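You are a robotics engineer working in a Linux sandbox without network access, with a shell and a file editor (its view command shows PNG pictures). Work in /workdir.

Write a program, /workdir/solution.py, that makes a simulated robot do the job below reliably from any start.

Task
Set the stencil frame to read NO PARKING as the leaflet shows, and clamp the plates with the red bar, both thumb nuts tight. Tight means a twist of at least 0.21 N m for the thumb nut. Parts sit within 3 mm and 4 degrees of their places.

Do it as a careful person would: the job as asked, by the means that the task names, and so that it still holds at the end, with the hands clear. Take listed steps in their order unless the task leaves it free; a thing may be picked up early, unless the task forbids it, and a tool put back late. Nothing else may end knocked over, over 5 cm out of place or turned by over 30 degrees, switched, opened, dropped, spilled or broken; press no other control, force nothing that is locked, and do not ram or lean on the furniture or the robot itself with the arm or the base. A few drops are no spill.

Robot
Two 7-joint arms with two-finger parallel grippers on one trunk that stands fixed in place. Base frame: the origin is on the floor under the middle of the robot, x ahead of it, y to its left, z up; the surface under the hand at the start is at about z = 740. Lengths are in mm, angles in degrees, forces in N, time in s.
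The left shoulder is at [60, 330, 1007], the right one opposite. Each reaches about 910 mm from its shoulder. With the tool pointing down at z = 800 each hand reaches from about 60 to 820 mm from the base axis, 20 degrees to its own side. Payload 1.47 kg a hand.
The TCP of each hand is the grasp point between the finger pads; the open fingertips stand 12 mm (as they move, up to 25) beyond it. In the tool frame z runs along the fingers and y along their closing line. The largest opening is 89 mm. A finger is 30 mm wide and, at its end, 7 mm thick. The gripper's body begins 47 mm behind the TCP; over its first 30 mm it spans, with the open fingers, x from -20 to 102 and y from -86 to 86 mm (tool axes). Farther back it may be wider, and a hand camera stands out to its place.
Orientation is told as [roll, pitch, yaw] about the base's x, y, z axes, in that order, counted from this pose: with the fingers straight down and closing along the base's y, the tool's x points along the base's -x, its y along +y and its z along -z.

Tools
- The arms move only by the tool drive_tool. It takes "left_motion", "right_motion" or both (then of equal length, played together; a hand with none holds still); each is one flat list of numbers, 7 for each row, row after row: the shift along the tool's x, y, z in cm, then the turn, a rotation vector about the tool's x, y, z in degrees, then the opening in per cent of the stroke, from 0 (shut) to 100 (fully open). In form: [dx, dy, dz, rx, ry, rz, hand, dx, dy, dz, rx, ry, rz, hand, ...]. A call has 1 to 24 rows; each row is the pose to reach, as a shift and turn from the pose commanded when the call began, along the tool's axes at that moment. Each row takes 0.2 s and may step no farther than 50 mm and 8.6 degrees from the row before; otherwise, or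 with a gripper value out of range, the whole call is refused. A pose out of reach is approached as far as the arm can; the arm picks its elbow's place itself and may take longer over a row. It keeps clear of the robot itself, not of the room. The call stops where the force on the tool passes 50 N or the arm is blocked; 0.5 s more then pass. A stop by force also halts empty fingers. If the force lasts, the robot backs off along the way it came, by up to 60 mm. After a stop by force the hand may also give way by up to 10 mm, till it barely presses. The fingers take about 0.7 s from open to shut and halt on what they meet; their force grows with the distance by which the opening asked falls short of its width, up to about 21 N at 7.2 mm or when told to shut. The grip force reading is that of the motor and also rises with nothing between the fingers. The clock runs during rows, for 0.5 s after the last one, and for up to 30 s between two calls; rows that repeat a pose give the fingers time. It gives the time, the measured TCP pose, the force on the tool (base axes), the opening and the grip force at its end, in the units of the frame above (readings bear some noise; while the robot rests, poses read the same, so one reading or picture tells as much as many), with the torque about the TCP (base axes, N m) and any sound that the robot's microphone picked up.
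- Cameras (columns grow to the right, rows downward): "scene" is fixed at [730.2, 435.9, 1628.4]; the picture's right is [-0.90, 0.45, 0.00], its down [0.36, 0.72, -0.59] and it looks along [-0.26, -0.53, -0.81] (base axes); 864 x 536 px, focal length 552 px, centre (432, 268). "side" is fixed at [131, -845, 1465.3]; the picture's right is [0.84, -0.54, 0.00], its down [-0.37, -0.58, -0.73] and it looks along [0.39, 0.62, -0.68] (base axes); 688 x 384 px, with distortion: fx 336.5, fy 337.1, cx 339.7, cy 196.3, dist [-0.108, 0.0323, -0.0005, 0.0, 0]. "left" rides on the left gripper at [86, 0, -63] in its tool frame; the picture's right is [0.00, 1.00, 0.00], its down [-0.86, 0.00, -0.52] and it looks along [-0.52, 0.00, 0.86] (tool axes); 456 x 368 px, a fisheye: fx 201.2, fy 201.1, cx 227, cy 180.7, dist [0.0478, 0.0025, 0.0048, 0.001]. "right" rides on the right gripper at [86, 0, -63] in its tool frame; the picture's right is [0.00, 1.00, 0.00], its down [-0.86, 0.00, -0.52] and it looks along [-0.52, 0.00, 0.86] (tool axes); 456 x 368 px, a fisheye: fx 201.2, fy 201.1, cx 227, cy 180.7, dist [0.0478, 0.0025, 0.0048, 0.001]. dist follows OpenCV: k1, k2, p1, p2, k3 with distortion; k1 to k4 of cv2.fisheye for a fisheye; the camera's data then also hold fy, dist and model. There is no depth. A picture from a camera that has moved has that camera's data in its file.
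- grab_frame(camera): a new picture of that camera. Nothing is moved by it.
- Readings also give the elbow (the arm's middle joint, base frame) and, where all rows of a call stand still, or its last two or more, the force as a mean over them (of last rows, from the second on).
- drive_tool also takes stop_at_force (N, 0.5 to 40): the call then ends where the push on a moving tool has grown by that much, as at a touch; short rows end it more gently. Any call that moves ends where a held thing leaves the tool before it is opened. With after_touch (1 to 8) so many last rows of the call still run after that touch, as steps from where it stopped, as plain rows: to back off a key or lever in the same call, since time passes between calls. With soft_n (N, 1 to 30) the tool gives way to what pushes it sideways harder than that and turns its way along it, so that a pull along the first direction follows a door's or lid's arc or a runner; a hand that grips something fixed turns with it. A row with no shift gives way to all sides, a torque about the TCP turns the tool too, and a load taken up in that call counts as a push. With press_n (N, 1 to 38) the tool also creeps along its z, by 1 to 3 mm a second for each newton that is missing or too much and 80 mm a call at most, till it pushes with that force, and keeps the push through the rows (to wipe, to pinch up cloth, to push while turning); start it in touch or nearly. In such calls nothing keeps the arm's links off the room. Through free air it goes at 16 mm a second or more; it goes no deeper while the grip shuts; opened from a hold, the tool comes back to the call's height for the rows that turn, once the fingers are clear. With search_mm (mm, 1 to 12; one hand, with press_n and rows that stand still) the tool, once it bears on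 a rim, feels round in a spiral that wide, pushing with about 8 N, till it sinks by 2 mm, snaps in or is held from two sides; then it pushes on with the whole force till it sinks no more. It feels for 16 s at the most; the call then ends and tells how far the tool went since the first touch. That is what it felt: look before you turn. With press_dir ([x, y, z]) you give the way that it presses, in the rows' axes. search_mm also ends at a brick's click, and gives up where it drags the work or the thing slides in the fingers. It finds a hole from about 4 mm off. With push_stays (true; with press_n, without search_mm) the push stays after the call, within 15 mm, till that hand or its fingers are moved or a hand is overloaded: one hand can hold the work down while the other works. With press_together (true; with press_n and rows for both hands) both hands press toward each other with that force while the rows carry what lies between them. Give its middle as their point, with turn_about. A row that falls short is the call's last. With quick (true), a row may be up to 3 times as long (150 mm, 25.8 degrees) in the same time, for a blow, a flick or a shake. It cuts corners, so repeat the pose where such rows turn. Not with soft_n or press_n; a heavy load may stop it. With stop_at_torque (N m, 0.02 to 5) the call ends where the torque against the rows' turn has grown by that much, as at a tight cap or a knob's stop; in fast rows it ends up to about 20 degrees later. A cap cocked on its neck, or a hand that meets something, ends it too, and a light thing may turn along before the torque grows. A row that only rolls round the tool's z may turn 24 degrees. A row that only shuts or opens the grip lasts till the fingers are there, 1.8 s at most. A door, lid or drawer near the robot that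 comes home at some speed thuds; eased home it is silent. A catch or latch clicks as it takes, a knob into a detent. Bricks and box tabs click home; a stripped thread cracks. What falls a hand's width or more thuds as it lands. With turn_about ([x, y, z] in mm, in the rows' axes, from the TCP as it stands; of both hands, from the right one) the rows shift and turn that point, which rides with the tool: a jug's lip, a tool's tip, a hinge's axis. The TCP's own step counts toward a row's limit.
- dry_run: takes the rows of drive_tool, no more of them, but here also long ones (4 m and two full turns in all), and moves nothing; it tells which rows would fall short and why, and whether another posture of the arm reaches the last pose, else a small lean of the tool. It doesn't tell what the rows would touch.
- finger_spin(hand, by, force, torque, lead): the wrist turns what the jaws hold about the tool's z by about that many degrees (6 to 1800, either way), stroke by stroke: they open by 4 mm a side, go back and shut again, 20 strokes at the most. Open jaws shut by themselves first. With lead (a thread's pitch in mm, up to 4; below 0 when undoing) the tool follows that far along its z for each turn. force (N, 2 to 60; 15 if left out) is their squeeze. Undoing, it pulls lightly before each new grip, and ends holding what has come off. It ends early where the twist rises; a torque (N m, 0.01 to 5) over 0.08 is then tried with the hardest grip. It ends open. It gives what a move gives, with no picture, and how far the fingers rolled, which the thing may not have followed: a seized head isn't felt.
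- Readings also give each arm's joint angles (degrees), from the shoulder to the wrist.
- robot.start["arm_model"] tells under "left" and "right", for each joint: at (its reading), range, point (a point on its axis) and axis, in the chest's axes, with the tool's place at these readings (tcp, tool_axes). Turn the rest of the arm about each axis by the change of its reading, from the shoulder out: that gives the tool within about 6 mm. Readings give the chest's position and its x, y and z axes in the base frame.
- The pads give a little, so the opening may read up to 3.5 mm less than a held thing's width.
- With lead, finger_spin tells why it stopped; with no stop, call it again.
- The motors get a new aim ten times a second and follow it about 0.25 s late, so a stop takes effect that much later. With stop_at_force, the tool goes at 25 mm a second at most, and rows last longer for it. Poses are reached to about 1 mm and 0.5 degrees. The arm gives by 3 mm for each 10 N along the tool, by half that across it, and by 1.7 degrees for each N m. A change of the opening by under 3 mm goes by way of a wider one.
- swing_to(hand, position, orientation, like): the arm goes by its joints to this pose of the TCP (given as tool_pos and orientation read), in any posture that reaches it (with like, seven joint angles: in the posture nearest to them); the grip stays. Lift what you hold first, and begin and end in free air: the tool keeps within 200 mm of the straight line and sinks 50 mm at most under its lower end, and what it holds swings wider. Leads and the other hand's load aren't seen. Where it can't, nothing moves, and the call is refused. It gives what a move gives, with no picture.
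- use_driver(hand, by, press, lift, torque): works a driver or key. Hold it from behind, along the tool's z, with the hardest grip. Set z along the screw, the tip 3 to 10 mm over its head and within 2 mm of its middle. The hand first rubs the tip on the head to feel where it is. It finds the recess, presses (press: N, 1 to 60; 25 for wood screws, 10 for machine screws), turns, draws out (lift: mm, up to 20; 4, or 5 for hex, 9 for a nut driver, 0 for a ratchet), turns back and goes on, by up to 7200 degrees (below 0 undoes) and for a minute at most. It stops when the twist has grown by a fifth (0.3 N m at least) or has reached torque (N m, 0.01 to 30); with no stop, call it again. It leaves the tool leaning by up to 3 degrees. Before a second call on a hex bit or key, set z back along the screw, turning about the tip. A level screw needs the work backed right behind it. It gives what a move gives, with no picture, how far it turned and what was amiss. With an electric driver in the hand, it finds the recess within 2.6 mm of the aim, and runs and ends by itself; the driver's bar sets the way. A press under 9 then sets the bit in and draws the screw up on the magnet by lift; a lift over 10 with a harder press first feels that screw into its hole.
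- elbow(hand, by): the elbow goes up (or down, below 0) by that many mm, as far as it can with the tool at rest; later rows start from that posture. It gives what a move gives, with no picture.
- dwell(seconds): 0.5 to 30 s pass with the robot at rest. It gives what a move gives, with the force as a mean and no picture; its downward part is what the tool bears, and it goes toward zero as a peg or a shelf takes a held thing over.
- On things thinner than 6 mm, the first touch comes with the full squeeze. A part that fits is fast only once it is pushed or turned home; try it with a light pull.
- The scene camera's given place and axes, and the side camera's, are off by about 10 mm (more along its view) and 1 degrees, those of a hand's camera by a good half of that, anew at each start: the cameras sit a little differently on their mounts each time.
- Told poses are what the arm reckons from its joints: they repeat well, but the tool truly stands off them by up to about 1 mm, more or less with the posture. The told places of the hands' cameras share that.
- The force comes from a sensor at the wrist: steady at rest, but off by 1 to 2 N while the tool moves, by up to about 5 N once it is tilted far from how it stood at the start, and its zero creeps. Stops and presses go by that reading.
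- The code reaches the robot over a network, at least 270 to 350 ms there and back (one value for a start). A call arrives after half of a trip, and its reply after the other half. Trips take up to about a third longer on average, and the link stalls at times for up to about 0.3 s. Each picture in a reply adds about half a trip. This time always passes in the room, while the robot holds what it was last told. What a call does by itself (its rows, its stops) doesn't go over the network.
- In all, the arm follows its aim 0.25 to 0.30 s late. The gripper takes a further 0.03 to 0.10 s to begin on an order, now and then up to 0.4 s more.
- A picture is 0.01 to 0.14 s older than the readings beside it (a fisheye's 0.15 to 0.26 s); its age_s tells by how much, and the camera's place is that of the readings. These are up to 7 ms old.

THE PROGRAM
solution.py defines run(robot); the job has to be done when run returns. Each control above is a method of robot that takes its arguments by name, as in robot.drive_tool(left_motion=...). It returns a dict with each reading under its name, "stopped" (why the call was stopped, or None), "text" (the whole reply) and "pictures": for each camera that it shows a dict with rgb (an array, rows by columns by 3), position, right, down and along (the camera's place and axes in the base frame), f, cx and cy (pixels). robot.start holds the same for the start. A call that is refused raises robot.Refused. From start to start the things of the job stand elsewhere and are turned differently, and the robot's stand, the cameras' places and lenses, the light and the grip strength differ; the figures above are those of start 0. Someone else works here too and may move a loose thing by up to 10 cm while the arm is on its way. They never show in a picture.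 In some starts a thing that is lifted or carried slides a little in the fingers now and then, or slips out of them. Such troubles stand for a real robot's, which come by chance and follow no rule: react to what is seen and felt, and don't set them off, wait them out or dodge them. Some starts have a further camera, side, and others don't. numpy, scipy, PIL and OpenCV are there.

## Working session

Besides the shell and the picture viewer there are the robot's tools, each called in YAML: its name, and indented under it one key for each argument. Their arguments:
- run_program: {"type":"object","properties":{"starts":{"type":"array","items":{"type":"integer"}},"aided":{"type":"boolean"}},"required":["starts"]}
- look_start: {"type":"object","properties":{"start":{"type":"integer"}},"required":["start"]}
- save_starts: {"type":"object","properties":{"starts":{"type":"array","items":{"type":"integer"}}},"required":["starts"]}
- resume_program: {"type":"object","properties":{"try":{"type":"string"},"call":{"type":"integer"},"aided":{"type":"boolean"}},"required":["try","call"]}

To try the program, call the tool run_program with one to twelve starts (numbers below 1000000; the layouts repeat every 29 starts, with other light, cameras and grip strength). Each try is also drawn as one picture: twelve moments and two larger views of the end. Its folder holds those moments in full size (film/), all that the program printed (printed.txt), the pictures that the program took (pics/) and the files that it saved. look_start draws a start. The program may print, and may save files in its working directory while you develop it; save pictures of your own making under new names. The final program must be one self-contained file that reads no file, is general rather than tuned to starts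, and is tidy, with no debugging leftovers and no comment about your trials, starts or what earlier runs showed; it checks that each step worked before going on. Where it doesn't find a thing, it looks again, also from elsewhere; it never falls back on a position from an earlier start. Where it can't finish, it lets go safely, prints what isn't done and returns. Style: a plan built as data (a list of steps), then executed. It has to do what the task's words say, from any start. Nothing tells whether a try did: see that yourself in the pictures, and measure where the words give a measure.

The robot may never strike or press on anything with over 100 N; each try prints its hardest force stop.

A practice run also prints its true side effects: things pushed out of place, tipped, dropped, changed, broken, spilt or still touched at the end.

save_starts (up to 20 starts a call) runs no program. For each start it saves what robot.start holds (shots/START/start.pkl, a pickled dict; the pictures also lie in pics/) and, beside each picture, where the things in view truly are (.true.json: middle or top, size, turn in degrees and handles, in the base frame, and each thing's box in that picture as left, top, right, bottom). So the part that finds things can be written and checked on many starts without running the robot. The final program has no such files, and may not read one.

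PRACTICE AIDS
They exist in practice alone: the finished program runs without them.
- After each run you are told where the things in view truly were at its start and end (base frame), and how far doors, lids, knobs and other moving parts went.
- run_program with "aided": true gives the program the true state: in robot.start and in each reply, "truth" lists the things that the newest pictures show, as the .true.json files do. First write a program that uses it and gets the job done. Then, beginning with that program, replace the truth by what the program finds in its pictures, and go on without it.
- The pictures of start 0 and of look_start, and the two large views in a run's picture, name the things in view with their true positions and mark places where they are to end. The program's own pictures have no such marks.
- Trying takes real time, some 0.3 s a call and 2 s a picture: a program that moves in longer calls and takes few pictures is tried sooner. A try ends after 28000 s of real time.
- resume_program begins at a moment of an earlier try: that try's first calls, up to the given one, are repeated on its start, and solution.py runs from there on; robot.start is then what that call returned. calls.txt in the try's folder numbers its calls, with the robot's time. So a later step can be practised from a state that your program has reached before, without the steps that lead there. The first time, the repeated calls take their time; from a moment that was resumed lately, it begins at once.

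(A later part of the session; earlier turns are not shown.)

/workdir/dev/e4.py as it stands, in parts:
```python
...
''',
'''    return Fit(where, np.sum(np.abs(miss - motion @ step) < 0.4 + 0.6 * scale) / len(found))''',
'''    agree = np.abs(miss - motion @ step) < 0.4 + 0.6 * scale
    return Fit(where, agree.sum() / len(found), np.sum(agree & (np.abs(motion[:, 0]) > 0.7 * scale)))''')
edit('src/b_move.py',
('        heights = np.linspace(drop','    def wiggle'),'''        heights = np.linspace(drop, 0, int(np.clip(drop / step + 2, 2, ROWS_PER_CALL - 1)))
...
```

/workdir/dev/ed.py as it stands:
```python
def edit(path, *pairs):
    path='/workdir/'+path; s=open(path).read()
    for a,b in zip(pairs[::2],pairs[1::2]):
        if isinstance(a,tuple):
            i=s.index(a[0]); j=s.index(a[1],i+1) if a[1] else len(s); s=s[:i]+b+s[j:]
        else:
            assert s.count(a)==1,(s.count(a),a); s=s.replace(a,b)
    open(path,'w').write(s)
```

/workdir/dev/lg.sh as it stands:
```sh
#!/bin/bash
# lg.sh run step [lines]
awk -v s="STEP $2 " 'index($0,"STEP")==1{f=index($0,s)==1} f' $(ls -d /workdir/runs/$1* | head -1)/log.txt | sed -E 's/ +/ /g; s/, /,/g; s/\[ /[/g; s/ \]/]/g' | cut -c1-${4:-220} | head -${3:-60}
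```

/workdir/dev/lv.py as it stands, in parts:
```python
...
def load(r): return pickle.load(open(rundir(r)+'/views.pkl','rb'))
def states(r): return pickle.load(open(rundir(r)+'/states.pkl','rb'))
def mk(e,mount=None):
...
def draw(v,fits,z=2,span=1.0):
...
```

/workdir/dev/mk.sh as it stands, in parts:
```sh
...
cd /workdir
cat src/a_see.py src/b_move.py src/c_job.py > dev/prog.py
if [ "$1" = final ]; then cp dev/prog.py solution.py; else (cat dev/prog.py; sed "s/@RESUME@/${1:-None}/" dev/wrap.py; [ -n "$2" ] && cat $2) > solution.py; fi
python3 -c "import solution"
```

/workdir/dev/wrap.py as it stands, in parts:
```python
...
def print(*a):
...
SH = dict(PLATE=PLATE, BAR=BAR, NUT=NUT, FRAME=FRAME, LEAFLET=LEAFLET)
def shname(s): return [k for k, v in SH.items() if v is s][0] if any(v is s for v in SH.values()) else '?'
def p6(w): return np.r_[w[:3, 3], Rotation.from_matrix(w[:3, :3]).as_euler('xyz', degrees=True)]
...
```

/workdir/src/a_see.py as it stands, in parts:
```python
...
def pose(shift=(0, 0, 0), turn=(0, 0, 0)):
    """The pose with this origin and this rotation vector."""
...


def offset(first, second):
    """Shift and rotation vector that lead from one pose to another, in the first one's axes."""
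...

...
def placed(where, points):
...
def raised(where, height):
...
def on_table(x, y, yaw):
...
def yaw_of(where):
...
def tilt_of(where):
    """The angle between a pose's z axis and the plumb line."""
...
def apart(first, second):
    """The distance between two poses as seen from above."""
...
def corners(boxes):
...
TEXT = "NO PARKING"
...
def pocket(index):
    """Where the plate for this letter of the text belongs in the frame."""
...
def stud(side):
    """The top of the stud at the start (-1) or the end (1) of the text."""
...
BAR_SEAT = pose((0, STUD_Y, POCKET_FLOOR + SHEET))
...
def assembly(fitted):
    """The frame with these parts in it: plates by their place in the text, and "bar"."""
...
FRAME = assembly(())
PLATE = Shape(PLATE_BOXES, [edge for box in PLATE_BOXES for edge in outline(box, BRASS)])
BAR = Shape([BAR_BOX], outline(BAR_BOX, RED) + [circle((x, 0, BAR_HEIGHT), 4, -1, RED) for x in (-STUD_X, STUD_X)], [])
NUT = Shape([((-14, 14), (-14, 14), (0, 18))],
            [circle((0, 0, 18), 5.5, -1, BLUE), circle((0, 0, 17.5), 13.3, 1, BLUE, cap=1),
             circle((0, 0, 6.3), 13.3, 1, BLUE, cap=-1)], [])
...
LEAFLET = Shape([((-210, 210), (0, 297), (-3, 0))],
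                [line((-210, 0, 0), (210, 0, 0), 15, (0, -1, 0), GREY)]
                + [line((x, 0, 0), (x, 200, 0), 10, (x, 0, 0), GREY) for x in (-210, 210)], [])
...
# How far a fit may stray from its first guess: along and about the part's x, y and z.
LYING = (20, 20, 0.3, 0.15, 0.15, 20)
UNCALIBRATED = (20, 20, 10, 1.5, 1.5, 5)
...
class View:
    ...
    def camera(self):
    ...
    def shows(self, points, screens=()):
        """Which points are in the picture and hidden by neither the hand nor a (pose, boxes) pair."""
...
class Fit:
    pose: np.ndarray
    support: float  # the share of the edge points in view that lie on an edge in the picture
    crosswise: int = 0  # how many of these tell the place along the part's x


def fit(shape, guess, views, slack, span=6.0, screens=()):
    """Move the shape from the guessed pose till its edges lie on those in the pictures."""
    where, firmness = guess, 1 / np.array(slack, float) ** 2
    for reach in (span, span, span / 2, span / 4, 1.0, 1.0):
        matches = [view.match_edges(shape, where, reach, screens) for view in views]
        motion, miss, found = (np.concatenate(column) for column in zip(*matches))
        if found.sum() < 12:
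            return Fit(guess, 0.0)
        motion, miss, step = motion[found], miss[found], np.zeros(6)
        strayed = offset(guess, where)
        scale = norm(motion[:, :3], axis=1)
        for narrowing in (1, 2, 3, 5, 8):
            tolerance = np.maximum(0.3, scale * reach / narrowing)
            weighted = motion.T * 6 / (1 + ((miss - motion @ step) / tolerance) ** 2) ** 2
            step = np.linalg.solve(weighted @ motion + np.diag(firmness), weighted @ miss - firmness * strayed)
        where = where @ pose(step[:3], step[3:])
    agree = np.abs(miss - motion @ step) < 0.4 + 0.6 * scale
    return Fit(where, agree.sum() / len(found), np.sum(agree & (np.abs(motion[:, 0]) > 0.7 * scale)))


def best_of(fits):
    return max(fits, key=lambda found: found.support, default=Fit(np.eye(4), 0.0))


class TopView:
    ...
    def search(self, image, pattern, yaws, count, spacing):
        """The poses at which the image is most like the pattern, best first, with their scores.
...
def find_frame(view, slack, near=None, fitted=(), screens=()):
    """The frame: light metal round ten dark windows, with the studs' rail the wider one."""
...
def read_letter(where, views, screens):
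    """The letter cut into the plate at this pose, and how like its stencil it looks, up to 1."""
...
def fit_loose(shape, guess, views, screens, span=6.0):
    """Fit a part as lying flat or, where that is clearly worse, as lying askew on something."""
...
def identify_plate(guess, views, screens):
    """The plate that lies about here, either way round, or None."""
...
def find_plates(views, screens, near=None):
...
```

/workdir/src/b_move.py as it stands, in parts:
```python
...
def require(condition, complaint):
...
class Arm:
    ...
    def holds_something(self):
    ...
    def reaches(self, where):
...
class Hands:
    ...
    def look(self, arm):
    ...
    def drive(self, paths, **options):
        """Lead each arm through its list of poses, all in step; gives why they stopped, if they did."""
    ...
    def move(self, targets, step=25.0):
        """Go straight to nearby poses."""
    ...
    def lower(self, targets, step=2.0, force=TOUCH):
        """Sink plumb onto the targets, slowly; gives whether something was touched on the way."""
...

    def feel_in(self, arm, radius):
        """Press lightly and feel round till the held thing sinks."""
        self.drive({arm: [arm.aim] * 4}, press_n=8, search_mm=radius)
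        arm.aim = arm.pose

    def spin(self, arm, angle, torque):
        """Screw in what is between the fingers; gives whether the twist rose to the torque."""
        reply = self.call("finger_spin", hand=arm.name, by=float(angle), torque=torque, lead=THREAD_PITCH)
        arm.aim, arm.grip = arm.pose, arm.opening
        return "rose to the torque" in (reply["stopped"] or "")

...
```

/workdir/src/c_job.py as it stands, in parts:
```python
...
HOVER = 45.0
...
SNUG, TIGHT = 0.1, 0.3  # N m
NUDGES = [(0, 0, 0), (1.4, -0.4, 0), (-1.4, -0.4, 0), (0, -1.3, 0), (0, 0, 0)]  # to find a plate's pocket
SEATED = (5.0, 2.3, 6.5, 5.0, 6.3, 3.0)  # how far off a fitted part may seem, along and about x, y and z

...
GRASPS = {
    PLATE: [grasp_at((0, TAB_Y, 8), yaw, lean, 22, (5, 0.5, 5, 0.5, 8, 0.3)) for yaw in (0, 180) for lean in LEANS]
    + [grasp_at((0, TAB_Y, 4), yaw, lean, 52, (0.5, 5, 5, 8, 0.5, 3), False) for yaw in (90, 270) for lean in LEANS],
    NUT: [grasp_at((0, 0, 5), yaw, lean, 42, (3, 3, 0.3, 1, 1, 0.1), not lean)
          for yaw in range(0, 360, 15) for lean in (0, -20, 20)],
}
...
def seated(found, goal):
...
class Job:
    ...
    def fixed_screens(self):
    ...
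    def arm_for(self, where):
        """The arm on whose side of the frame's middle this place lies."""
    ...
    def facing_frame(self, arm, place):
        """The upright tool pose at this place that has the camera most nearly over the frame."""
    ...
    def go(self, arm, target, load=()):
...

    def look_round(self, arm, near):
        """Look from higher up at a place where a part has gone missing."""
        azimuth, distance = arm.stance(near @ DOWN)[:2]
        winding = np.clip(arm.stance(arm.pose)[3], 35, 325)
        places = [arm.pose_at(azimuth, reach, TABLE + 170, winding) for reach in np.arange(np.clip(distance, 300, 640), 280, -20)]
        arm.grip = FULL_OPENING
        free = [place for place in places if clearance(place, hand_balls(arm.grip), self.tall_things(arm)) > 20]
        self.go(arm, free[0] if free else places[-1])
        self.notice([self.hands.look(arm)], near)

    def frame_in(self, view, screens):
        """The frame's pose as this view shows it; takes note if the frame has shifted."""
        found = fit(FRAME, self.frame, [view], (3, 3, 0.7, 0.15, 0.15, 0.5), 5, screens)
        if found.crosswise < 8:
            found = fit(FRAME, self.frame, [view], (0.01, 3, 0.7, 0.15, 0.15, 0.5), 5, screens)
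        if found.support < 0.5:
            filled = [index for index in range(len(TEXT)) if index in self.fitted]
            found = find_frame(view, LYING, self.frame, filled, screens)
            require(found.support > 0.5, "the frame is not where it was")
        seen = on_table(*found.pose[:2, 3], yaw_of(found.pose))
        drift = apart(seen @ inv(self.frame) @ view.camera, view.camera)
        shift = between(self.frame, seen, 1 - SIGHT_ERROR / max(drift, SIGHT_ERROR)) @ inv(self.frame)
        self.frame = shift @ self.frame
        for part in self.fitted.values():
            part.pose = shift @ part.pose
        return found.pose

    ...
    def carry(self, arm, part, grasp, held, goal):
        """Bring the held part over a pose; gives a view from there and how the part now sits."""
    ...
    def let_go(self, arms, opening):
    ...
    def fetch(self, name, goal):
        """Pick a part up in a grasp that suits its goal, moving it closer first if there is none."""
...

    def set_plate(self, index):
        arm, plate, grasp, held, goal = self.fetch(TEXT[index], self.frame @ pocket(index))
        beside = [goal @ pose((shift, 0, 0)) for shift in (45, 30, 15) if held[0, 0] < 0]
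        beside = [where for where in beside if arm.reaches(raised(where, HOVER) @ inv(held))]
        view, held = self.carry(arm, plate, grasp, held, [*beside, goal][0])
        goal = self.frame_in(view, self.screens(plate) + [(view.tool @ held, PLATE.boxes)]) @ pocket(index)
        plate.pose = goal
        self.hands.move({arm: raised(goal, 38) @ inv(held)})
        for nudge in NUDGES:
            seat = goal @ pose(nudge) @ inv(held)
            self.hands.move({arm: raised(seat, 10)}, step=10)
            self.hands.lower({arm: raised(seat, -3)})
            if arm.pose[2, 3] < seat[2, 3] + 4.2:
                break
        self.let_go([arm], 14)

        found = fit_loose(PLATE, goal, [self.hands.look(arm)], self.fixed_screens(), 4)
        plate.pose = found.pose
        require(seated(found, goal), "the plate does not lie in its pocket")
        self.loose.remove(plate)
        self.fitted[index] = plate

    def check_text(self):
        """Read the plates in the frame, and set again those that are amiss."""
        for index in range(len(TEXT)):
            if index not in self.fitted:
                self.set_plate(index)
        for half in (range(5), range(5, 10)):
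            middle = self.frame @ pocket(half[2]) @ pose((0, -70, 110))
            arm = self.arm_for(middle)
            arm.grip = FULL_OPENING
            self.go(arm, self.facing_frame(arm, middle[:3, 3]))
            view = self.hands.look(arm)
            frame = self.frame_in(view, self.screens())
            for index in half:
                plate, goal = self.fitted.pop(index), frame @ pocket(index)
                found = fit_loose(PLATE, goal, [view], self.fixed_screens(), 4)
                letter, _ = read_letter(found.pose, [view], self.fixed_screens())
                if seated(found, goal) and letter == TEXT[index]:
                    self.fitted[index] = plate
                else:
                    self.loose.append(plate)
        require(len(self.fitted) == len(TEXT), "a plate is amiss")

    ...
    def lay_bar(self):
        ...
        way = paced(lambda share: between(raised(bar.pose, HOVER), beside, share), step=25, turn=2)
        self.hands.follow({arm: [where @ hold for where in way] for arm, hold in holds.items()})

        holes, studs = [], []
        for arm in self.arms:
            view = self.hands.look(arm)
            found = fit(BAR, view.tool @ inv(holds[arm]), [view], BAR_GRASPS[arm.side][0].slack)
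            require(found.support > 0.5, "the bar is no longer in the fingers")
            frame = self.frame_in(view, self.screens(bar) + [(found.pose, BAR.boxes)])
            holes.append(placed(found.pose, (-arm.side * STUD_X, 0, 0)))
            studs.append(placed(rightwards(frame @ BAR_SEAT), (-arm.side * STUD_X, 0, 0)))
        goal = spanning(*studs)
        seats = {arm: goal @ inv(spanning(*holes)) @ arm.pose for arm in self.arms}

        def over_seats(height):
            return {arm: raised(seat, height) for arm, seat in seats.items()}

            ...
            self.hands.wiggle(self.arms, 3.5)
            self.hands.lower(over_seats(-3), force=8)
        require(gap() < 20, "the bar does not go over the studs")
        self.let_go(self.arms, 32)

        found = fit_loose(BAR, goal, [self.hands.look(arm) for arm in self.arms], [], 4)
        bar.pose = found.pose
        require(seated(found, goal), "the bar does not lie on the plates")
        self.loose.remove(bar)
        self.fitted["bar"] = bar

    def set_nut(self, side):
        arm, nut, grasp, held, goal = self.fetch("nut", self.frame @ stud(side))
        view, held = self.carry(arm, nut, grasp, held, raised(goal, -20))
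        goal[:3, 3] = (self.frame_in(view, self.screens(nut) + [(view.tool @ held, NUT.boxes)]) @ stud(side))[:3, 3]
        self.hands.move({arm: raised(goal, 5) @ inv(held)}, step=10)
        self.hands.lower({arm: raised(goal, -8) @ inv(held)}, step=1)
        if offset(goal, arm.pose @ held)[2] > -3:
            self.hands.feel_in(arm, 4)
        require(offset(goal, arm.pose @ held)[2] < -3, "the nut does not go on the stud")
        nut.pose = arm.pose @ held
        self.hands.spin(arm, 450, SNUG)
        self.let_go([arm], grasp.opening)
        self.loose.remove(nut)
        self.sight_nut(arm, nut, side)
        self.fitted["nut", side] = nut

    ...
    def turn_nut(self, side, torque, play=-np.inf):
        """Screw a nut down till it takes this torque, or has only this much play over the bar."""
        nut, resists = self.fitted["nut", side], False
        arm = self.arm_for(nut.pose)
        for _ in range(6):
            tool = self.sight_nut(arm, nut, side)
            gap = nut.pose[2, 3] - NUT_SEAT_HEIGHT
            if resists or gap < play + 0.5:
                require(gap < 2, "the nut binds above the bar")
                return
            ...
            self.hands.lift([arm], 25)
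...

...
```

```bash
cd /workdir/dev && ./lg.sh 015_start18 16 40 200 | grep -v "miss\|TEXT" | head -32; echo; ./lg.sh 015_start16 16 40 200 | grep -v "miss\|TEXT" | sed -n 8,24p
```

```text
STEP 16 set the second nut on its stud after call 295 t=704.6 real=1309
 c296 t707.1 drive go>travel>follow r [348.1,-455.5,815.5] [0.2,-0.5,179.9] F[-0.2,1.3,0.9] T[-0.19,-0.04,-0.02] o41.6/0.1 q[-32 -13 9 159 3 34 -25] 
 c297 view 71 right pick
 fit NUT 0.97 d[-0.24 -0.86 -0.01 0.01 -0.02 0.] at[347.6 -455.97 740. 0.01 -0.02 -0.]
 c298 t711.0 drive pick>take>lower r [347.7,-456.0,770.7] [-0.3,-0.2,-179.9] F[-0.2,1.2,0.7] T[-0.18,-0.05,-0.01] o41.6/0.0 q[-32 -4 8 161 2 23 -25] 
 c299 t712.8 drive pick>take>set_grip r [347.6,-456.0,770.8] [-0.3,-0.2,-179.9] F[-0.3,1.3,0.8] T[-0.2,-0.08,-0.01] o27.6/27.8 q[-32 -4 8 161 2 23 -25] 
 c300 t714.3 drive lift>move>follow r [347.1,-455.8,815.0] [-0.3,-0.1,-180.0] F[-0.1,1.3,0.7] T[-0.2,-0.05,-0.02] o27.6/27.4 q[-31 -13 8 160 4 34 -26] 
 c301 t716.1 drive go>travel>follow r [421.1,-415.9,831.6] [-0.2,-0.5,-173.4] F[-0.4,1.1,0.9] T[-0.16,-0.08,-0.01] o27.6/28.1 q[-26 -5 13 147 2 38 -21] 
 c302 view 72 right carry
 fit NUT 0.96 d[-1.12 -2.29 -0.08 0.22 -0.09 0.] at[420.32 -418.18 800.83 0.15 0.11 6.49]
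 fit NUT 0.96 d[-1.13 -2.28 -0.08 0.24 -0.08 -0.] at[420.31 -418.17 800.83 0.17 0.12 6.49]
 fit NUT 0.96 d[-1.12 -2.29 -0.08 0.23 -0.09 0.] at[420.32 -418.18 800.83 0.16 0.12 6.49]
 fit FRAME 0.75 d[1.23 -1.57 0.02 0.01 0.02 -0.1] at[443.19 -145.07 740.02 0.01 0.02 -87.88]
 c303 t718.3 drive set_nut>move>follow r [420.1,-414.9,811.7] [-0.2,-0.4,-173.4] F[-0.2,1.2,0.9] T[-0.17,-0.05,-0.01] o27.3/27.9 q[-26 -2 13 148 1 34 -21] 
 c304 t721.6 drive set_nut>lower r [420.2,-415.3,805.1] [-0.2,-0.4,-173.4] F[-0.3,1.0,1.0] T[-0.2,-0.06,-0.02] o27.3/27.6 q[-26 -1 13 149 0 33 -20] STOP stopped in row 12 (right hand): touch
 c305 t738.8 drive set_nut>feel_in r [407.7,-415.5,798.5] [-0.2,1.3,-173.1] F[7.5,-3.8,6.8] T[-0.28,-0.23,-0.03] o27.3/28.1 q[-25 -3 12 153 2 29 -23] 
 c306 t768.9 finge set_nut>spin r [409.2,-415.2,797.2] [-0.6,-1.1,97.0] F[-0.1,1.3,1.1] T[-0.2,-0.05,-0.02] o41.3/0.0 q[-19 -2 5 152 3 30 67] 
 c307 t770.2 drive set_nut>let_go>set_grip r [409.2,-415.2,797.2] [-0.6,-1.1,97.0] F[-0.2,1.2,1.3] T[-0.19,-0.06,-0.02] o41.3/0.0 q[-19 -2 5 152 3 30 67] 
 c308 t771.7 drive lift>move>follow r [409.7,-414.9,843.4] [-0.7,-1.0,97.0] F[-0.4,1.2,1.0] T[-0.19,-0.08,-0.02] o41.3/0.0 q[-19 -9 5 150 3 39 66] 
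 c309 t775.3 drive go>travel>follow r [407.5,-417.0,822.8] [0.0,-0.2,-174.2] F[-0.2,1.2,1.1] T[-0.18,-0.04,-0.02] o41.3/0.1 q[-12 -6 -2 151 0 36 -20] 
 c310 view 73 right sight_nut
 fit FRAME 0.33 d[1.32 -1.64 0.06 0.01 -0.01 -1.15] at[442.86 -145.39 740.06 0.01 -0.01 -88.95]
set the second nut on its stud: the frame is not where it was
 c311 t777.2 drive lift>move>follow l [400.9,125.3,830.3] [0.2,-0.1,179.0] F[-0.3,0.1,-0.1] T[-0.01,-0.07,-0.02] o41.3/0.1 q[-14 0 44 143 1 38 29] 
 c312 t778.4 drive lift>move>follow r [407.1,-417.0,830.3] [0.0,-0.1,-174.3] F[-0.2,1.3,1.1] T[-0.19,-0.06,-0.02] o41.3/0.0 q[-12 -7 -2 150 0 37 -19] 

 c222 t572.1 drive go>travel>follow r [505.2,-299.6,828.9] [-0.2,0.0,-176.2] F[-0.2,0.7,0.2] T[-0.09,-0.01,-0.02] o27.6/27.7 q[6 8 -3 133 1 40 -1] 
 c223 view 57 right carry
 fit NUT 0.98 d[-0.53 -0.61 -0.02 0.06 0.75 -0.] at[504.5 -300.34 800.42 0.11 0.86 18.8]
 fit NUT 0.98 d[-0.54 -0.61 -0.03 0.07 0.75 0.] at[504.5 -300.34 800.42 0.12 0.86 18.8]
 fit NUT 0.98 d[-0.54 -0.62 -0.03 0.05 0.74 0.] at[504.5 -300.34 800.41 0.1 0.85 18.8]
 fit FRAME 0.75 d[0.5 -0.97 0.01 -0.01 -0. 0.07] at[540.91 -30.03 740.01 -0.01 -0. -90.45]
 c224 t574.0 drive set_nut>move>follow r [505.2,-300.3,809.5] [-0.4,1.0,-176.3] F[-0.3,0.9,0.5] T[-0.14,-0.04,0.0] o27.6/27.9 q[6 10 -2 134 2 35 -1] 
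 c225 t577.1 drive set_nut>lower r [504.8,-300.1,803.4] [-0.4,1.0,-176.3] F[-0.3,0.0,0.7] T[-0.1,-0.01,0.0] o27.6/28.1 q[6 11 -2 134 2 34 -1] STOP stopped in row 11 (right hand): touch
 c226 t595.0 drive set_nut>feel_in r [499.4,-301.7,797.0] [-0.7,1.8,-175.4] F[-0.5,-3.5,8.5] T[0.0,-0.02,-0.01] o27.2/27.7 q[6 10 -2 136 2 31 -3] 
 c227 t624.6 finge set_nut>spin r [499.2,-302.5,795.2] [-2.0,-1.4,94.9] F[-0.3,0.6,0.2] T[-0.09,-0.04,-0.01] o41.2/0.0 q[37 13 -34 136 16 32 76] 
 c228 t625.9 drive set_nut>let_go>set_grip r [499.2,-302.5,795.2] [-2.0,-1.4,94.9] F[-0.2,0.6,0.3] T[-0.09,-0.02,-0.01] o41.2/0.1 q[37 13 -34 136 16 32 76] 
 c229 t627.4 drive lift>move>follow r [499.6,-302.3,840.3] [-2.0,-1.2,94.9] F[0.1,0.9,0.5] T[-0.14,0.03,-0.01] o41.2/0.0 q[39 6 -36 135 7 39 83] 
 c230 t631.0 drive go>travel>follow r [499.2,-302.2,823.1] [0.2,-0.2,-176.0] F[-0.2,0.6,0.8] T[-0.1,-0.04,0.0] o41.2/0.0 q[30 9 -26 134 6 39 -5] 
 c231 view 58 right sight_nut
 fit FRAME 0.48 d[2.02 -3.41 0.02 -0.01 -0.01 -0.62] at[538.45 -31.52 740.02 -0.01 -0.01 -91.14]
set the second nut on its stud: the frame is not where it was
 c232 t633.4 drive lift>move>follow l [509.8,242.5,829.9] [0.3,0.1,173.8] F[0.1,0.0,0.1] T[0.0,0.02,0.0] o41.6/0.1 q[-6 10 17 130 -4 40 8] 
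```

```bash
cd /workdir/dev; cat > t19.py <<'E'
import glob,re,numpy as np
np.set_printoptions(precision=1,suppress=True)
P=lambda l: np.array(eval(re.search(r' [lr] (\[[^\]]*\])',l)[1]))
F=lambda l: np.array(eval(re.search(r' F(\[[^\]]*\])',l)[1]))
ok=[]
for d in sorted(glob.glob('/workdir/runs/01[0-5]*')):
    L=[l for l in open(d+'/log.txt') if re.match(r'  c\d+ t',l) or 'TEXT' in l]
    for i,l in enumerate(L):
        if 'set_nut>lower' in l:
            prev=[x for x in L[:i] if 'TEXT' not in x][-1]; nx=[k for k in range(i+1,len(L)) if 'TEXT' not in L[k]][0]
            if 'feel_in' in L[nx]: print(d[-12:],re.search(r' ([lr]) \[',l)[1],'feel',P(L[nx])-P(l),round(float(L[nx].split()[1][1:])-float(l.split()[1][1:])),L[nx].split('STOP')[-1][:110].strip() if 'STOP' in L[nx] else '', L[nx+1][:170].strip() if 'TEXT' in L[nx+1] else '')
            else: ok.append(np.r_[np.hypot(*(P(l)-P(prev))[:2]),np.hypot(*(F(l)-F(prev))[:2])])
print(len(ok),np.percentile(ok,[50,90,100],axis=0))
E
python3 t19.py
```

```text
/011_start10 r feel [-1.2 -0.6 -5.8] 3 stopped in row 4 (right hand): it sank and bears again, or is held from two sides TEXT the right tool went since the first touch: [-1.4, -0.3, -5.6]
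/011_start14 l feel [-1.   0.2 -5.9] 3 stopped in row 4 (left hand): it sank and bears again, or is held from two sides TEXT the left tool went since the first touch: [-1.1, 0.0, -5.8]
/011_start21 r feel [-0.1 -0.3 -5.3] 8 stopped in row 4 (right hand): it sank and bears again, or is held from two sides TEXT the right tool went since the first touch: [-0.1, 0.0, -0.2]
/011_start28 r feel [-1.2 -0.3 -6.3] 3 stopped in row 4 (right hand): it sank and bears again, or is held from two sides TEXT the right tool went since the first touch: [-1.5, -0.1, -5.8]
s/014_start1 l feel [-4.3 -0.1 -5.7] 10 stopped in row 4 (left hand): it sank and bears again, or is held from two sides TEXT the left tool went since the first touch: [-4.2, -0.4, -0.4]
s/014_start1 r feel [-0.5 -0.3 -6.3] 3 stopped in row 4 (right hand): it sank and bears again, or is held from two sides TEXT the right tool went since the first touch: [-1.0, -0.3, -5.7]
/014_start11 l feel [ 0.3 -0.3 -5.6] 2 stopped in row 4 (left hand): it sank and bears again, or is held from two sides TEXT the left tool went since the first touch: [-0.4, -0.4, -5.5]
/014_start11 r feel [ 3.7 -0.9 -7.7] 8 stopped in row 4 (right hand): it sank and bears again, or is held from two sides TEXT the right tool went since the first touch: [3.3, -0.8, -7.5]
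/014_start12 l feel [-0.3 -0.2 -5.9] 8 stopped in row 4 (left hand): it sank and bears again, or is held from two sides TEXT the left tool went since the first touch: [-0.1, -0.1, -0.3]
/014_start13 l feel [-1.4 -0.3 -6.2] 3 stopped in row 4 (left hand): it sank and bears again, or is held from two sides TEXT the left tool went since the first touch: [-1.4, -0.2, -5.9]
/014_start13 r feel [-1.8  0.1 -6.3] 4 stopped in row 4 (right hand): it sank and bears again, or is held from two sides TEXT the right tool went since the first touch: [-1.9, 0.0, -6.0]
/014_start17 r feel [-2.9  0.2 -6.2] 18  TEXT the right tool went since the first touch: [-2.5, 0.1, -0.7]
s/014_start3 l feel [ 0.3  0.2 -5.6] 8 stopped in row 4 (left hand): it sank and bears again, or is held from two sides TEXT the left tool went since the first touch: [0.3, 0.0, -4.8]
s/014_start3 r feel [-0.8  0.  -5.5] 2 stopped in row 4 (right hand): it sank and bears again, or is held from two sides TEXT the right tool went since the first touch: [-0.9, -0.2, -5.6]
s/014_start7 l feel [-0.9  0.6 -7.4] 4 stopped in row 4 (left hand): it sank and bears again, or is held from two sides TEXT the left tool went since the first touch: [-1.2, 0.4, -7.2]
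s/014_start7 r feel [ 0.   0.2 -5.4] 2 stopped in row 4 (right hand): it sank and bears again, or is held from two sides TEXT the right tool went since the first touch: [-0.4, -0.2, -5.4]
s/014_start9 l feel [-0.4  0.2 -6.2] 3 stopped in row 4 (left hand): it sank and bears again, or is held from two sides TEXT the left tool went since the first touch: [-0.5, 0.0, -5.7]
s/014_start9 r feel [-1.2 -0.2 -6.4] 4 stopped in row 4 (right hand): it sank and bears again, or is held from two sides TEXT the right tool went since the first touch: [-1.4, -0.5, -6.1]
/015_start15 l feel [-2.2 -0.5 -5.8] 9 stopped in row 4 (left hand): it sank and bears again, or is held from two sides TEXT the left tool went since the first touch: [-2.1, -0.3, -0.4]
/015_start16 r feel [-5.4 -1.6 -6.4] 18  TEXT the right tool went since the first touch: [-5.0, -1.3, -0.7]
/015_start18 l feel [-1.3  0.1 -5.9] 3 stopped in row 4 (left hand): it sank and bears again, or is held from two sides TEXT the left tool went since the first touch: [-1.6, 0.1, -5.5]
/015_start18 r feel [-12.5  -0.2  -6.6] 17  TEXT the right tool went since the first touch: [-11.8, 0.1, -0.9]
/015_start19 l feel [-2.1  0.4 -6.3] 3 stopped in row 4 (left hand): it sank and bears again, or is held from two sides TEXT the left tool went since the first touch: [-2.2, 0.1, -6.1]
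/015_start19 r feel [-0.8 -0.8 -5.8] 3 stopped in row 4 (right hand): it sank and bears again, or is held from two sides TEXT the right tool went since the first touch: [-0.7, -0.6, -5.6]
/015_start20 l feel [-1.3  0.1 -6.8] 3 stopped in row 4 (left hand): it sank and bears again, or is held from two sides TEXT the left tool went since the first touch: [-1.6, 0.2, -6.2]
/015_start20 r feel [-1.8 -0.4 -6.1] 4 stopped in row 4 (right hand): it sank and bears again, or is held from two sides TEXT the right tool went since the first touch: [-2.1, -0.4, -6.0]
/015_start22 r feel [-0.7 -0.3 -7.4] 3 stopped in row 4 (right hand): it sank and bears again, or is held from two sides TEXT the right tool went since the first touch: [-1.1, -0.1, -6.8]
/015_start23 l feel [ 2.3 -0.5 -7.1] 4 stopped in row 4 (left hand): it sank and bears again, or is held from two sides TEXT the left tool went since the first touch: [2.2, -0.3, -7.1]
/015_start25 l feel [-0.1  0.4 -6.5] 3 stopped in row 4 (left hand): it sank and bears again, or is held from two sides TEXT the left tool went since the first touch: [-0.2, 0.1, -6.1]
/015_start25 r feel [-1.2 -1.2 -5.8] 9 stopped in row 4 (right hand): it sank and bears again, or is held from two sides TEXT the right tool went since the first touch: [-0.8, -0.3, -0.2]
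/015_start26 l feel [-3.2  0.  -6.9] 18  TEXT the left tool went since the first touch: [-3.5, 0.5, -1.2]
s/015_start6 l feel [-1.  -0.5 -6.3] 4 stopped in row 4 (left hand): it sank and bears again, or is held from two sides TEXT the left tool went since the first touch: [-1.4, -0.2, -6.1]
s/015_start8 l feel [-0.5  0.1 -6.2] 3 stopped in row 4 (left hand): it sank and bears again, or is held from two sides TEXT the left tool went since the first touch: [-0.8, -0.1, -5.9]
s/015_start8 r feel [-0.8 -0.3 -6.2] 8 stopped in row 4 (right hand): it sank and bears again, or is held from two sides TEXT the right tool went since the first touch: [-0.3, -0.2, -0.2]
20 [[0.5 0.8]
 [1.2 1.5]
 [1.6 3.6]]
```

```bash
cd /workdir/dev && python3 - <<'E'
from ed import edit
edit('src/b_move.py',
("    def feel_in(self","    def spin("),
'''    def press(self, arm, **search):
        """Press down lightly; with search_mm, feel round till the held thing sinks."""
        self.drive({arm: [arm.aim] * 8}, press_n=8, **search)
        arm.aim = arm.pose

''')
edit('src/c_job.py',
("NUDGES = ","SEATED ="),"NUDGES = (0, 1.3, -1.3, 2.6, -2.6, 3.9, -3.9)  # along the text, to feel for a plate's pocket\n",
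("    def frame_in(self","        seen = on_table"),
'''    def frame_in(self, view, held=None, where=None):
        """The frame's pose as this view shows it past a held part; takes note if the frame has shifted."""
        screens = self.screens(held, *(part for part in self.fitted.values() if part.shape is not NUT))
        screens += [(where, held.shape.boxes)] if held else []
        guess = self.frame
        if "bar" in self.fitted:
            guess = fit(BAR, self.frame @ BAR_SEAT, [view], LYING, 20, screens).pose @ inv(BAR_SEAT)
            guess = on_table(*guess[:2, 3], yaw_of(guess))
        found = best_of(fit(assembly(self.fitted), guess, [view], NUDGED, span, screens) for span in (4, 10))
        if found.support < 0.6:
            found = find_frame(view, LYING, self.frame, self.fitted, screens)
            require(found.support > 0.5, "the frame is not where it was")
''',
("    def set_plate(self","    def check_text"),
'''    def feel_for_pocket(self, arm, goal, held):
        """Set the held plate down here and there till it sinks between the dividers."""
        def touch_down(nudge):
            seat = goal @ pose((nudge, 0, 0)) @ inv(held)
            self.hands.move({arm: raised(seat, 11)}, step=10)
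            self.hands.lower({arm: raised(seat, -3)})
            return arm.pose[2, 3] - seat[2, 3]

        heights = []
        for nudge in NUDGES:
            heights.append(touch_down(nudge))
            if heights[-1] < 2 or np.ptp(heights) > 3:
                break
        if heights[-1] > min(heights) + 2:
            touch_down(NUDGES[np.argmin(heights)])

    def set_plate(self, index):
        arm, plate, grasp, held, goal = self.fetch(TEXT[index], self.frame @ pocket(index))
        beside = [goal @ pose((shift, 0, 0)) for shift in (45, 30, 15) if held[0, 0] < 0]
        beside = [where for where in beside if arm.reaches(raised(where, HOVER) @ inv(held))]
        view, held = self.carry(arm, plate, grasp, held, [*beside, goal][0])
        plate.pose = goal = self.frame_in(view, plate, view.tool @ held) @ pocket(index)
        self.hands.move({arm: raised(goal, 38) @ inv(held)})
        self.feel_for_pocket(arm, goal, held)
        self.let_go([arm], 14)

        found = fit_loose(PLATE, goal, [self.hands.look(arm)], self.fixed_screens(), 4)
        plate.pose = found.pose
        require(seated(found, goal), "the plate does not lie in its pocket")
        self.note_fitted(index, plate, self.frame @ pocket(index))

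''',
"    def look_round(self","""    def note_fitted(self, key, part, where):
        self.loose.remove(part)
        self.fitted[key], part.pose = part, where

    def look_round(self""",
"frame = self.frame_in(view, self.screens())\n            for index in half","frame = self.frame_in(view)\n            for index in half",
"self.frame_in(view, self.screens(bar) + [(found.pose, BAR.boxes)])","self.frame_in(view, bar, found.pose)",
'''        self.loose.remove(bar)
        self.fitted["bar"] = bar
''','''        self.note_fitted("bar", bar, self.frame @ BAR_SEAT)
''',
("    def set_nut(self","            gap = nut.pose[2, 3]"),
'''    def thread_nut(self, side):
        arm, nut, grasp, held, goal = self.fetch("nut", self.frame @ stud(side))
        view, held = self.carry(arm, nut, grasp, held, raised(goal, -20))
        goal[:3, 3] = (self.frame_in(view, nut, view.tool @ held) @ stud(side))[:3, 3]

        def on_stud():
            require(arm.holds_something(), "the nut is no longer in the fingers")
            return offset(goal, arm.pose @ held)[2] < -3

        self.hands.move({arm: raised(goal, 5) @ inv(held)}, step=10)
        self.hands.lower({arm: raised(goal, -8) @ inv(held)}, step=1)
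        if not on_stud():
            self.hands.press(arm)
        if not on_stud():
            self.hands.press(arm, search_mm=4)
        require(on_stud(), "the nut does not go on the stud")
        self.note_fitted(("nut", side), nut, arm.pose @ held)
        self.sources = {}
        self.hands.spin(arm, 450, SNUG)
        self.let_go([arm], grasp.opening)

    def set_nut(self, side):
        """Put a nut on this stud unless it has one, and measure it; gives the tool pose to turn it in."""
        if ("nut", side) not in self.fitted:
            self.thread_nut(side)
        nut, grasp = self.fitted["nut", side], GRASPS[NUT][0]
        arm = self.arm_for(nut.pose)
        arm.grip = grasp.opening
        self.go(arm, raised(self.facing_frame(arm, (nut.pose @ grasp.hold)[:3, 3]), 25))
        view = self.hands.look(arm)
        x, y, _ = (self.frame_in(view) @ stud(side))[:3, 3]
        found = fit(NUT, pose((x, y, nut.pose[2, 3])), [view], (0.3, 0.3, 10, 0.3, 0.3, 0.1))
        if found.support < 0.3:
            del self.fitted["nut", side]
        require(found.support > 0.6 and norm(found.pose[:2, 3] - (x, y)) < 3, "the nut is not on its stud")
        nut.pose = pose(found.pose[:3, 3])
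        return arm, nut, self.facing_frame(arm, (nut.pose @ grasp.hold)[:3, 3])

    def turn_nut(self, side, torque, play=-np.inf):
        """Screw a nut down till it takes this torque, or has only this much play over the bar."""
        resists = False
        for _ in range(6):
            arm, nut, tool = self.set_nut(side)
''')
edit('src/a_see.py',"LYING = (20","NUDGED = (3, 3, 0.7, 0.15, 0.15, 0.5)\nLYING = (20",
"    crosswise: int = 0  # how many of these tell the place along the part's x\n","",
("    agree = np.abs(miss","def best_of"),"    return Fit(where, np.sum(np.abs(miss - motion @ step) < 0.4 + 0.6 * scale) / len(found))\n\n\n")
edit('dev/wrap.py',"else '?'","else 'FRAME'")
E
./mk.sh; grep -n "amiss\|check_text" ../runs/015_start6/log.txt | grep "view\|amiss" | cut -c1-60 | head -8; awk '/view .* check_text/{f=1} /amiss/{exit} f&&/fit|view/' ../runs/015_start6/log.txt | sed -E 's/ +/ /g; s/ at\[.*//' | head -40; ./lg.sh 015_start15 13 60 200 | grep "fit\|view\|bar does\|lower" | sed -E 's/ at\[.*//' | head -26
```

```text
611:  c185 view 44 left check_text
622:  c188 view 45 right check_text
637:check the text: a plate is amiss
676:  c204 view 49 left check_text
691:  c207 view 50 right check_text
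706:check the text: a plate is amiss
745:  c223 view 54 left check_text
756:  c226 view 55 right check_text
 c185 view 44 left check_text
 fit FRAME 1.00 d[-0.61 -0.06 0.24 -0.02 0.02 -0.01]
 fit PLATE 0.97 d[-0.25 0.27 -0.1 0.01 0.01 -0.07]
 fit PLATE 0.94 d[ 0.2 0.41 -0.04 0.04 0.03 -0.19]
 fit PLATE 1.00 d[ 0.47 0.16 0.08 0.03 -0. -0.05]
 fit PLATE 0.95 d[ 1.3 0.25 -0.06 0.01 0.01 -0.3 ]
 fit PLATE 1.00 d[ 1.51 -0.64 0.02 0.01 0.02 -0.38]
 c188 view 45 right check_text
 fit FRAME 0.79 d[ 4.37 -0.27 -0.09 -0.01 -0.05 0.01]
 fit PLATE 0.89 d[-6.15 0.44 -0.09 0.03 -0. -0.04]
 fit PLATE 0.91 d[-5.82 0.47 0.38 1.03 -0.39 -0.36]
 fit PLATE 0.96 d[-5.53 0.46 0.77 1.45 -0.75 -0.45]
 fit PLATE 0.91 d[ 0.44 0.03 0.61 1.14 -0.61 -0.37]
 fit PLATE 0.91 d[ 0.33 0.03 0.44 0.96 -0.48 -0.33]
 fit PLATE 0.92 d[-4.86 -0.06 0.05 -0.02 -0. -0.27]
 fit PLATE 0.46 d[-0. -0.08 -0.05 0.01 0. -0.5 ]
 fit PLATE 0.46 d[ 0. 0.02 -0.47 0.33 2.05 -0.14]
 fit PLATE 1.00 d[-4.63 0.03 -0.09 0.46 0.94 -0.21]
 fit PLATE 0.46 d[ 0. 0.1 -0.43 0.3 2.03 0.34]
 fit PLATE 1.00 d[-4.63 0.07 -0.02 0.47 0.88 0.29]
 fit PLATE 0.96 d[-4.01 -0.52 -0.13 0.02 0.01 -0.51]
 fit PLATE 0.96 d[-2.83 0.16 -0.04 0.01 -0. -0.88]
 c186 view 46 right pick_bar
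 c188 view 47 left pick_bar
 fit BAR 0.91 d[-0.21 1.13 0.22 -0. 0.14 0.01]
 c189 t375.5 drive pick_bar>take>lower l [398.3,171.0,771.5] [-0.1,0.2,-85.5] F[0.5,0.2,-0.6] T[-0.04,0.06,-0.04] o33.6/0.1 q[-4 6 29 149 -7 26 125] r [427.8,-198.3,770.5] [0.0,-0.2,94.6] F[0.1,0.2,-0
 c193 view 48 left lay_bar
 fit BAR 1.00 d[1.19 0.19 -0.04 0.03 -0.14 -0.08]
 fit FRAME 0.98 d[0.93 1.39 0.07 0.01 0.02 0.05]
 c194 view 49 right lay_bar
 fit BAR 1.00 d[-1.14 0.46 0.69 0.15 -0.33 -0.15]
 fit FRAME 0.95 d[-0.51 -0.08 0.37 0.04 -0.09 0.05]
 c197 t389.7 drive lay_bar>lower l [524.1,135.7,778.4] [-0.2,0.7,-89.9] F[-2.5,1.2,5.4] T[-0.1,0.13,-0.08] o18.1/23.9 q[-2 26 26 120 -18 39 126] r [525.1,-235.1,778.7] [0.0,-0.6,90.2] F[-1.5,0.5,5.1] 
 c200 view 50 left lay_bar
 c201 view 51 right lay_bar
 fit BAR 0.88 d[0.55 0.5 -0.04 0. 0.03 0.05]
 fit BAR 0.96 d[0.3 2.06 -4.43 6.93 -0.08 0.09]
 fit BAR 0.97 d[-0.17 2.03 -3.88 7.13 -0.42 0.11]
 fit BAR 0.96 d[-0.25 1.56 -4.38 6.93 -0.18 0.05]
 fit BAR 0.97 d[-0.72 1.52 -3.82 7.11 -0.52 0.06]
lay the bar over the studs: the bar does not lie on the plates
 c205 view 52 left pick_bar
 c207 view 53 right pick_bar
 fit BAR 0.96 d[0.35 -0.84 0.24 -0. 0.18 0.05]
```

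```bash
cd /workdir/dev && cat > t20.py <<'E'
from lv import *
r='015_start5'; L=load(r); S=states(r); F=S[2]['frame']
print([(i,e['who']) for i,e in enumerate(L) if i>62][:14])
ims=[]
for i,idx in ((32,6),(38,6),(63,9),(66,9)):
    e=L[i]; v=mk(e); scr=[(S[2]['leaflet'],LEAFLET.boxes),(F,FRAME.screens)]+[(F@pocket(k),PLATE.boxes) for k in range(idx)]
    g=[f for f in e['fits'] if f[0]=='PLATE'][0][1]
    print(i,'logged',[(round(f[3],2),round(tilt_of(f[2]))) for f in e['fits'] if f[0]=='PLATE'])
    for h in (0,180):
        f=fit_loose(PLATE,g@pose(turn=(0,0,h)),[v],scr); print('  ',round(f.support,2),offset(F@pocket(idx),f.pose),read_letter(f.pose,[v],scr))
        if h==0: ims.append(draw(v,[(PLATE,f.pose,scr)],2))
    print('   find',[(p.name,offset(F@pocket(idx),p.pose)) for p in find_plates([v],scr,F@pocket(idx)) if apart(p.pose,F@pocket(idx))<30])
cv2.imwrite('/workdir/v/a.png',np.vstack([np.hstack(ims[i:i+2]) for i in range(0,len(ims),2)])[::1,::1])
for i in (33,39,67,72,73,74,75,80,81,82,83):
    idx=6 if i<60 else 9; v=mk(L[i]); scr=[(S[2]['leaflet'],LEAFLET.boxes),(F,FRAME.screens)]+[(F@pocket(k),PLATE.boxes) for k in range(idx)]
    print(i,L[i]['who'],round(norm(v.camera[:3,3]-(F@pocket(idx))[:3,3])),v.shows(placed(F@pocket(idx),corners(PLATE.boxes)),scr).mean(),[(p.name,offset(F@pocket(idx),p.pose)) for p in find_plates([v],scr,F@pocket(idx)) if apart(p.pose,F@pocket(idx))<30], (lambda p:p and p.name)(identify_plate(raised(F@pocket(idx),-4.5),[v],scr)))
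E
python3 t20.py
```

```text
[(63, 'set_plate'), (64, 'check_text'), (65, 'check_text'), (66, 'pick'), (67, 'look_round'), (68, 'seek'), (69, 'seek'), (70, 'seek'), (71, 'seek'), (72, 'seek'), (73, 'seek'), (74, 'seek'), (75, 'seek'), (76, 'seek')]
32 logged [(np.float64(0.9), 0), (np.float64(0.94), 8), (np.float64(0.94), 8), (np.float64(0.94), 8), (np.float64(0.94), 8), (np.float64(0.63), 0), (np.float64(0.67), 8), (np.float64(0.68), 2), (np.float64(0.67), 3), (np.float64(0.79), 14)]
   0.89 [-4.39  0.47  2.37  0.01  0.   -0.04] ('K', np.float64(0.5716365861335361))
   0.65 [ -4.38   0.48   2.36   0.    -0.   179.98] ('O', np.float64(0.11054067257635278))
   find [('K', array([-3.19,  0.45,  4.  , -0.21,  8.36, -0.28]))]
38 logged [(np.float64(0.89), 0), (np.float64(0.92), 9), (np.float64(0.92), 9), (np.float64(0.92), 9), (np.float64(0.92), 9), (np.float64(0.58), 0), (np.float64(0.62), 10), (np.float64(0.78), 3), (np.float64(0.6), 4), (np.float64(0.7), 12)]
   0.89 [-5.17  0.19  4.56  0.01  0.    0.42] ('K', np.float64(0.5819828689008611))
   0.36 [  -4.55    1.47    4.61   -0.     -0.   -175.62] ('O', np.float64(0.16855049239231223))
   find []
63 logged [(np.float64(0.82), 0), (np.float64(0.8), 11), (np.float64(0.79), 11), (np.float64(0.79), 11), (np.float64(0.78), 11)]
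   0.79 [-4.54  0.87  0.01 -0.02 -0.   -0.32] ('G', np.float64(0.8852669171230579))
   0.6 [  -4.68    1.28   -0.01    0.      0.   -179.99] ('A', np.float64(0.2026735477323584))
   find []
66 logged [(np.float64(0.63), 0), (np.float64(0.53), 2), (np.float64(0.52), 9), (np.float64(0.52), 9), (np.float64(0.74), 2), (0.0, 0), (np.float64(0.31), 7), (0.0, 4), (np.float64(0.18), 1), (np.float64(0.45), 14)]
   0.0 [-49.36  -0.24  -1.59   0.     0.    -1.24] (None, 0.0)
   0.44 [-55.78   1.27  -1.59  -0.     0.   179.79] (None, 0.0)
   find []
33 look_round 250 0.875 [] K
39 look_round 251 0.875 [] K
67 look_round 237 1.0 [('G', array([-5.4 , -0.7 , 11.63,  7.42, 12.86,  0.34]))] G
72 seek 301 0.0 [] None
73 seek 337 0.875 [] G
74 seek 382 0.875 [] None
75 seek 280 0.875 [('G', array([-0.66,  0.22, 16.77,  6.4 ,  3.76,  0.08]))] None
80 seek 328 1.0 [] G
81 seek 350 0.875 [] G
82 seek 217 1.0 [('G', array([-3.95, -4.25, -4.51,  0.  ,  0.  ,  1.99]))] G
83 seek 341 0.875 [] None
```

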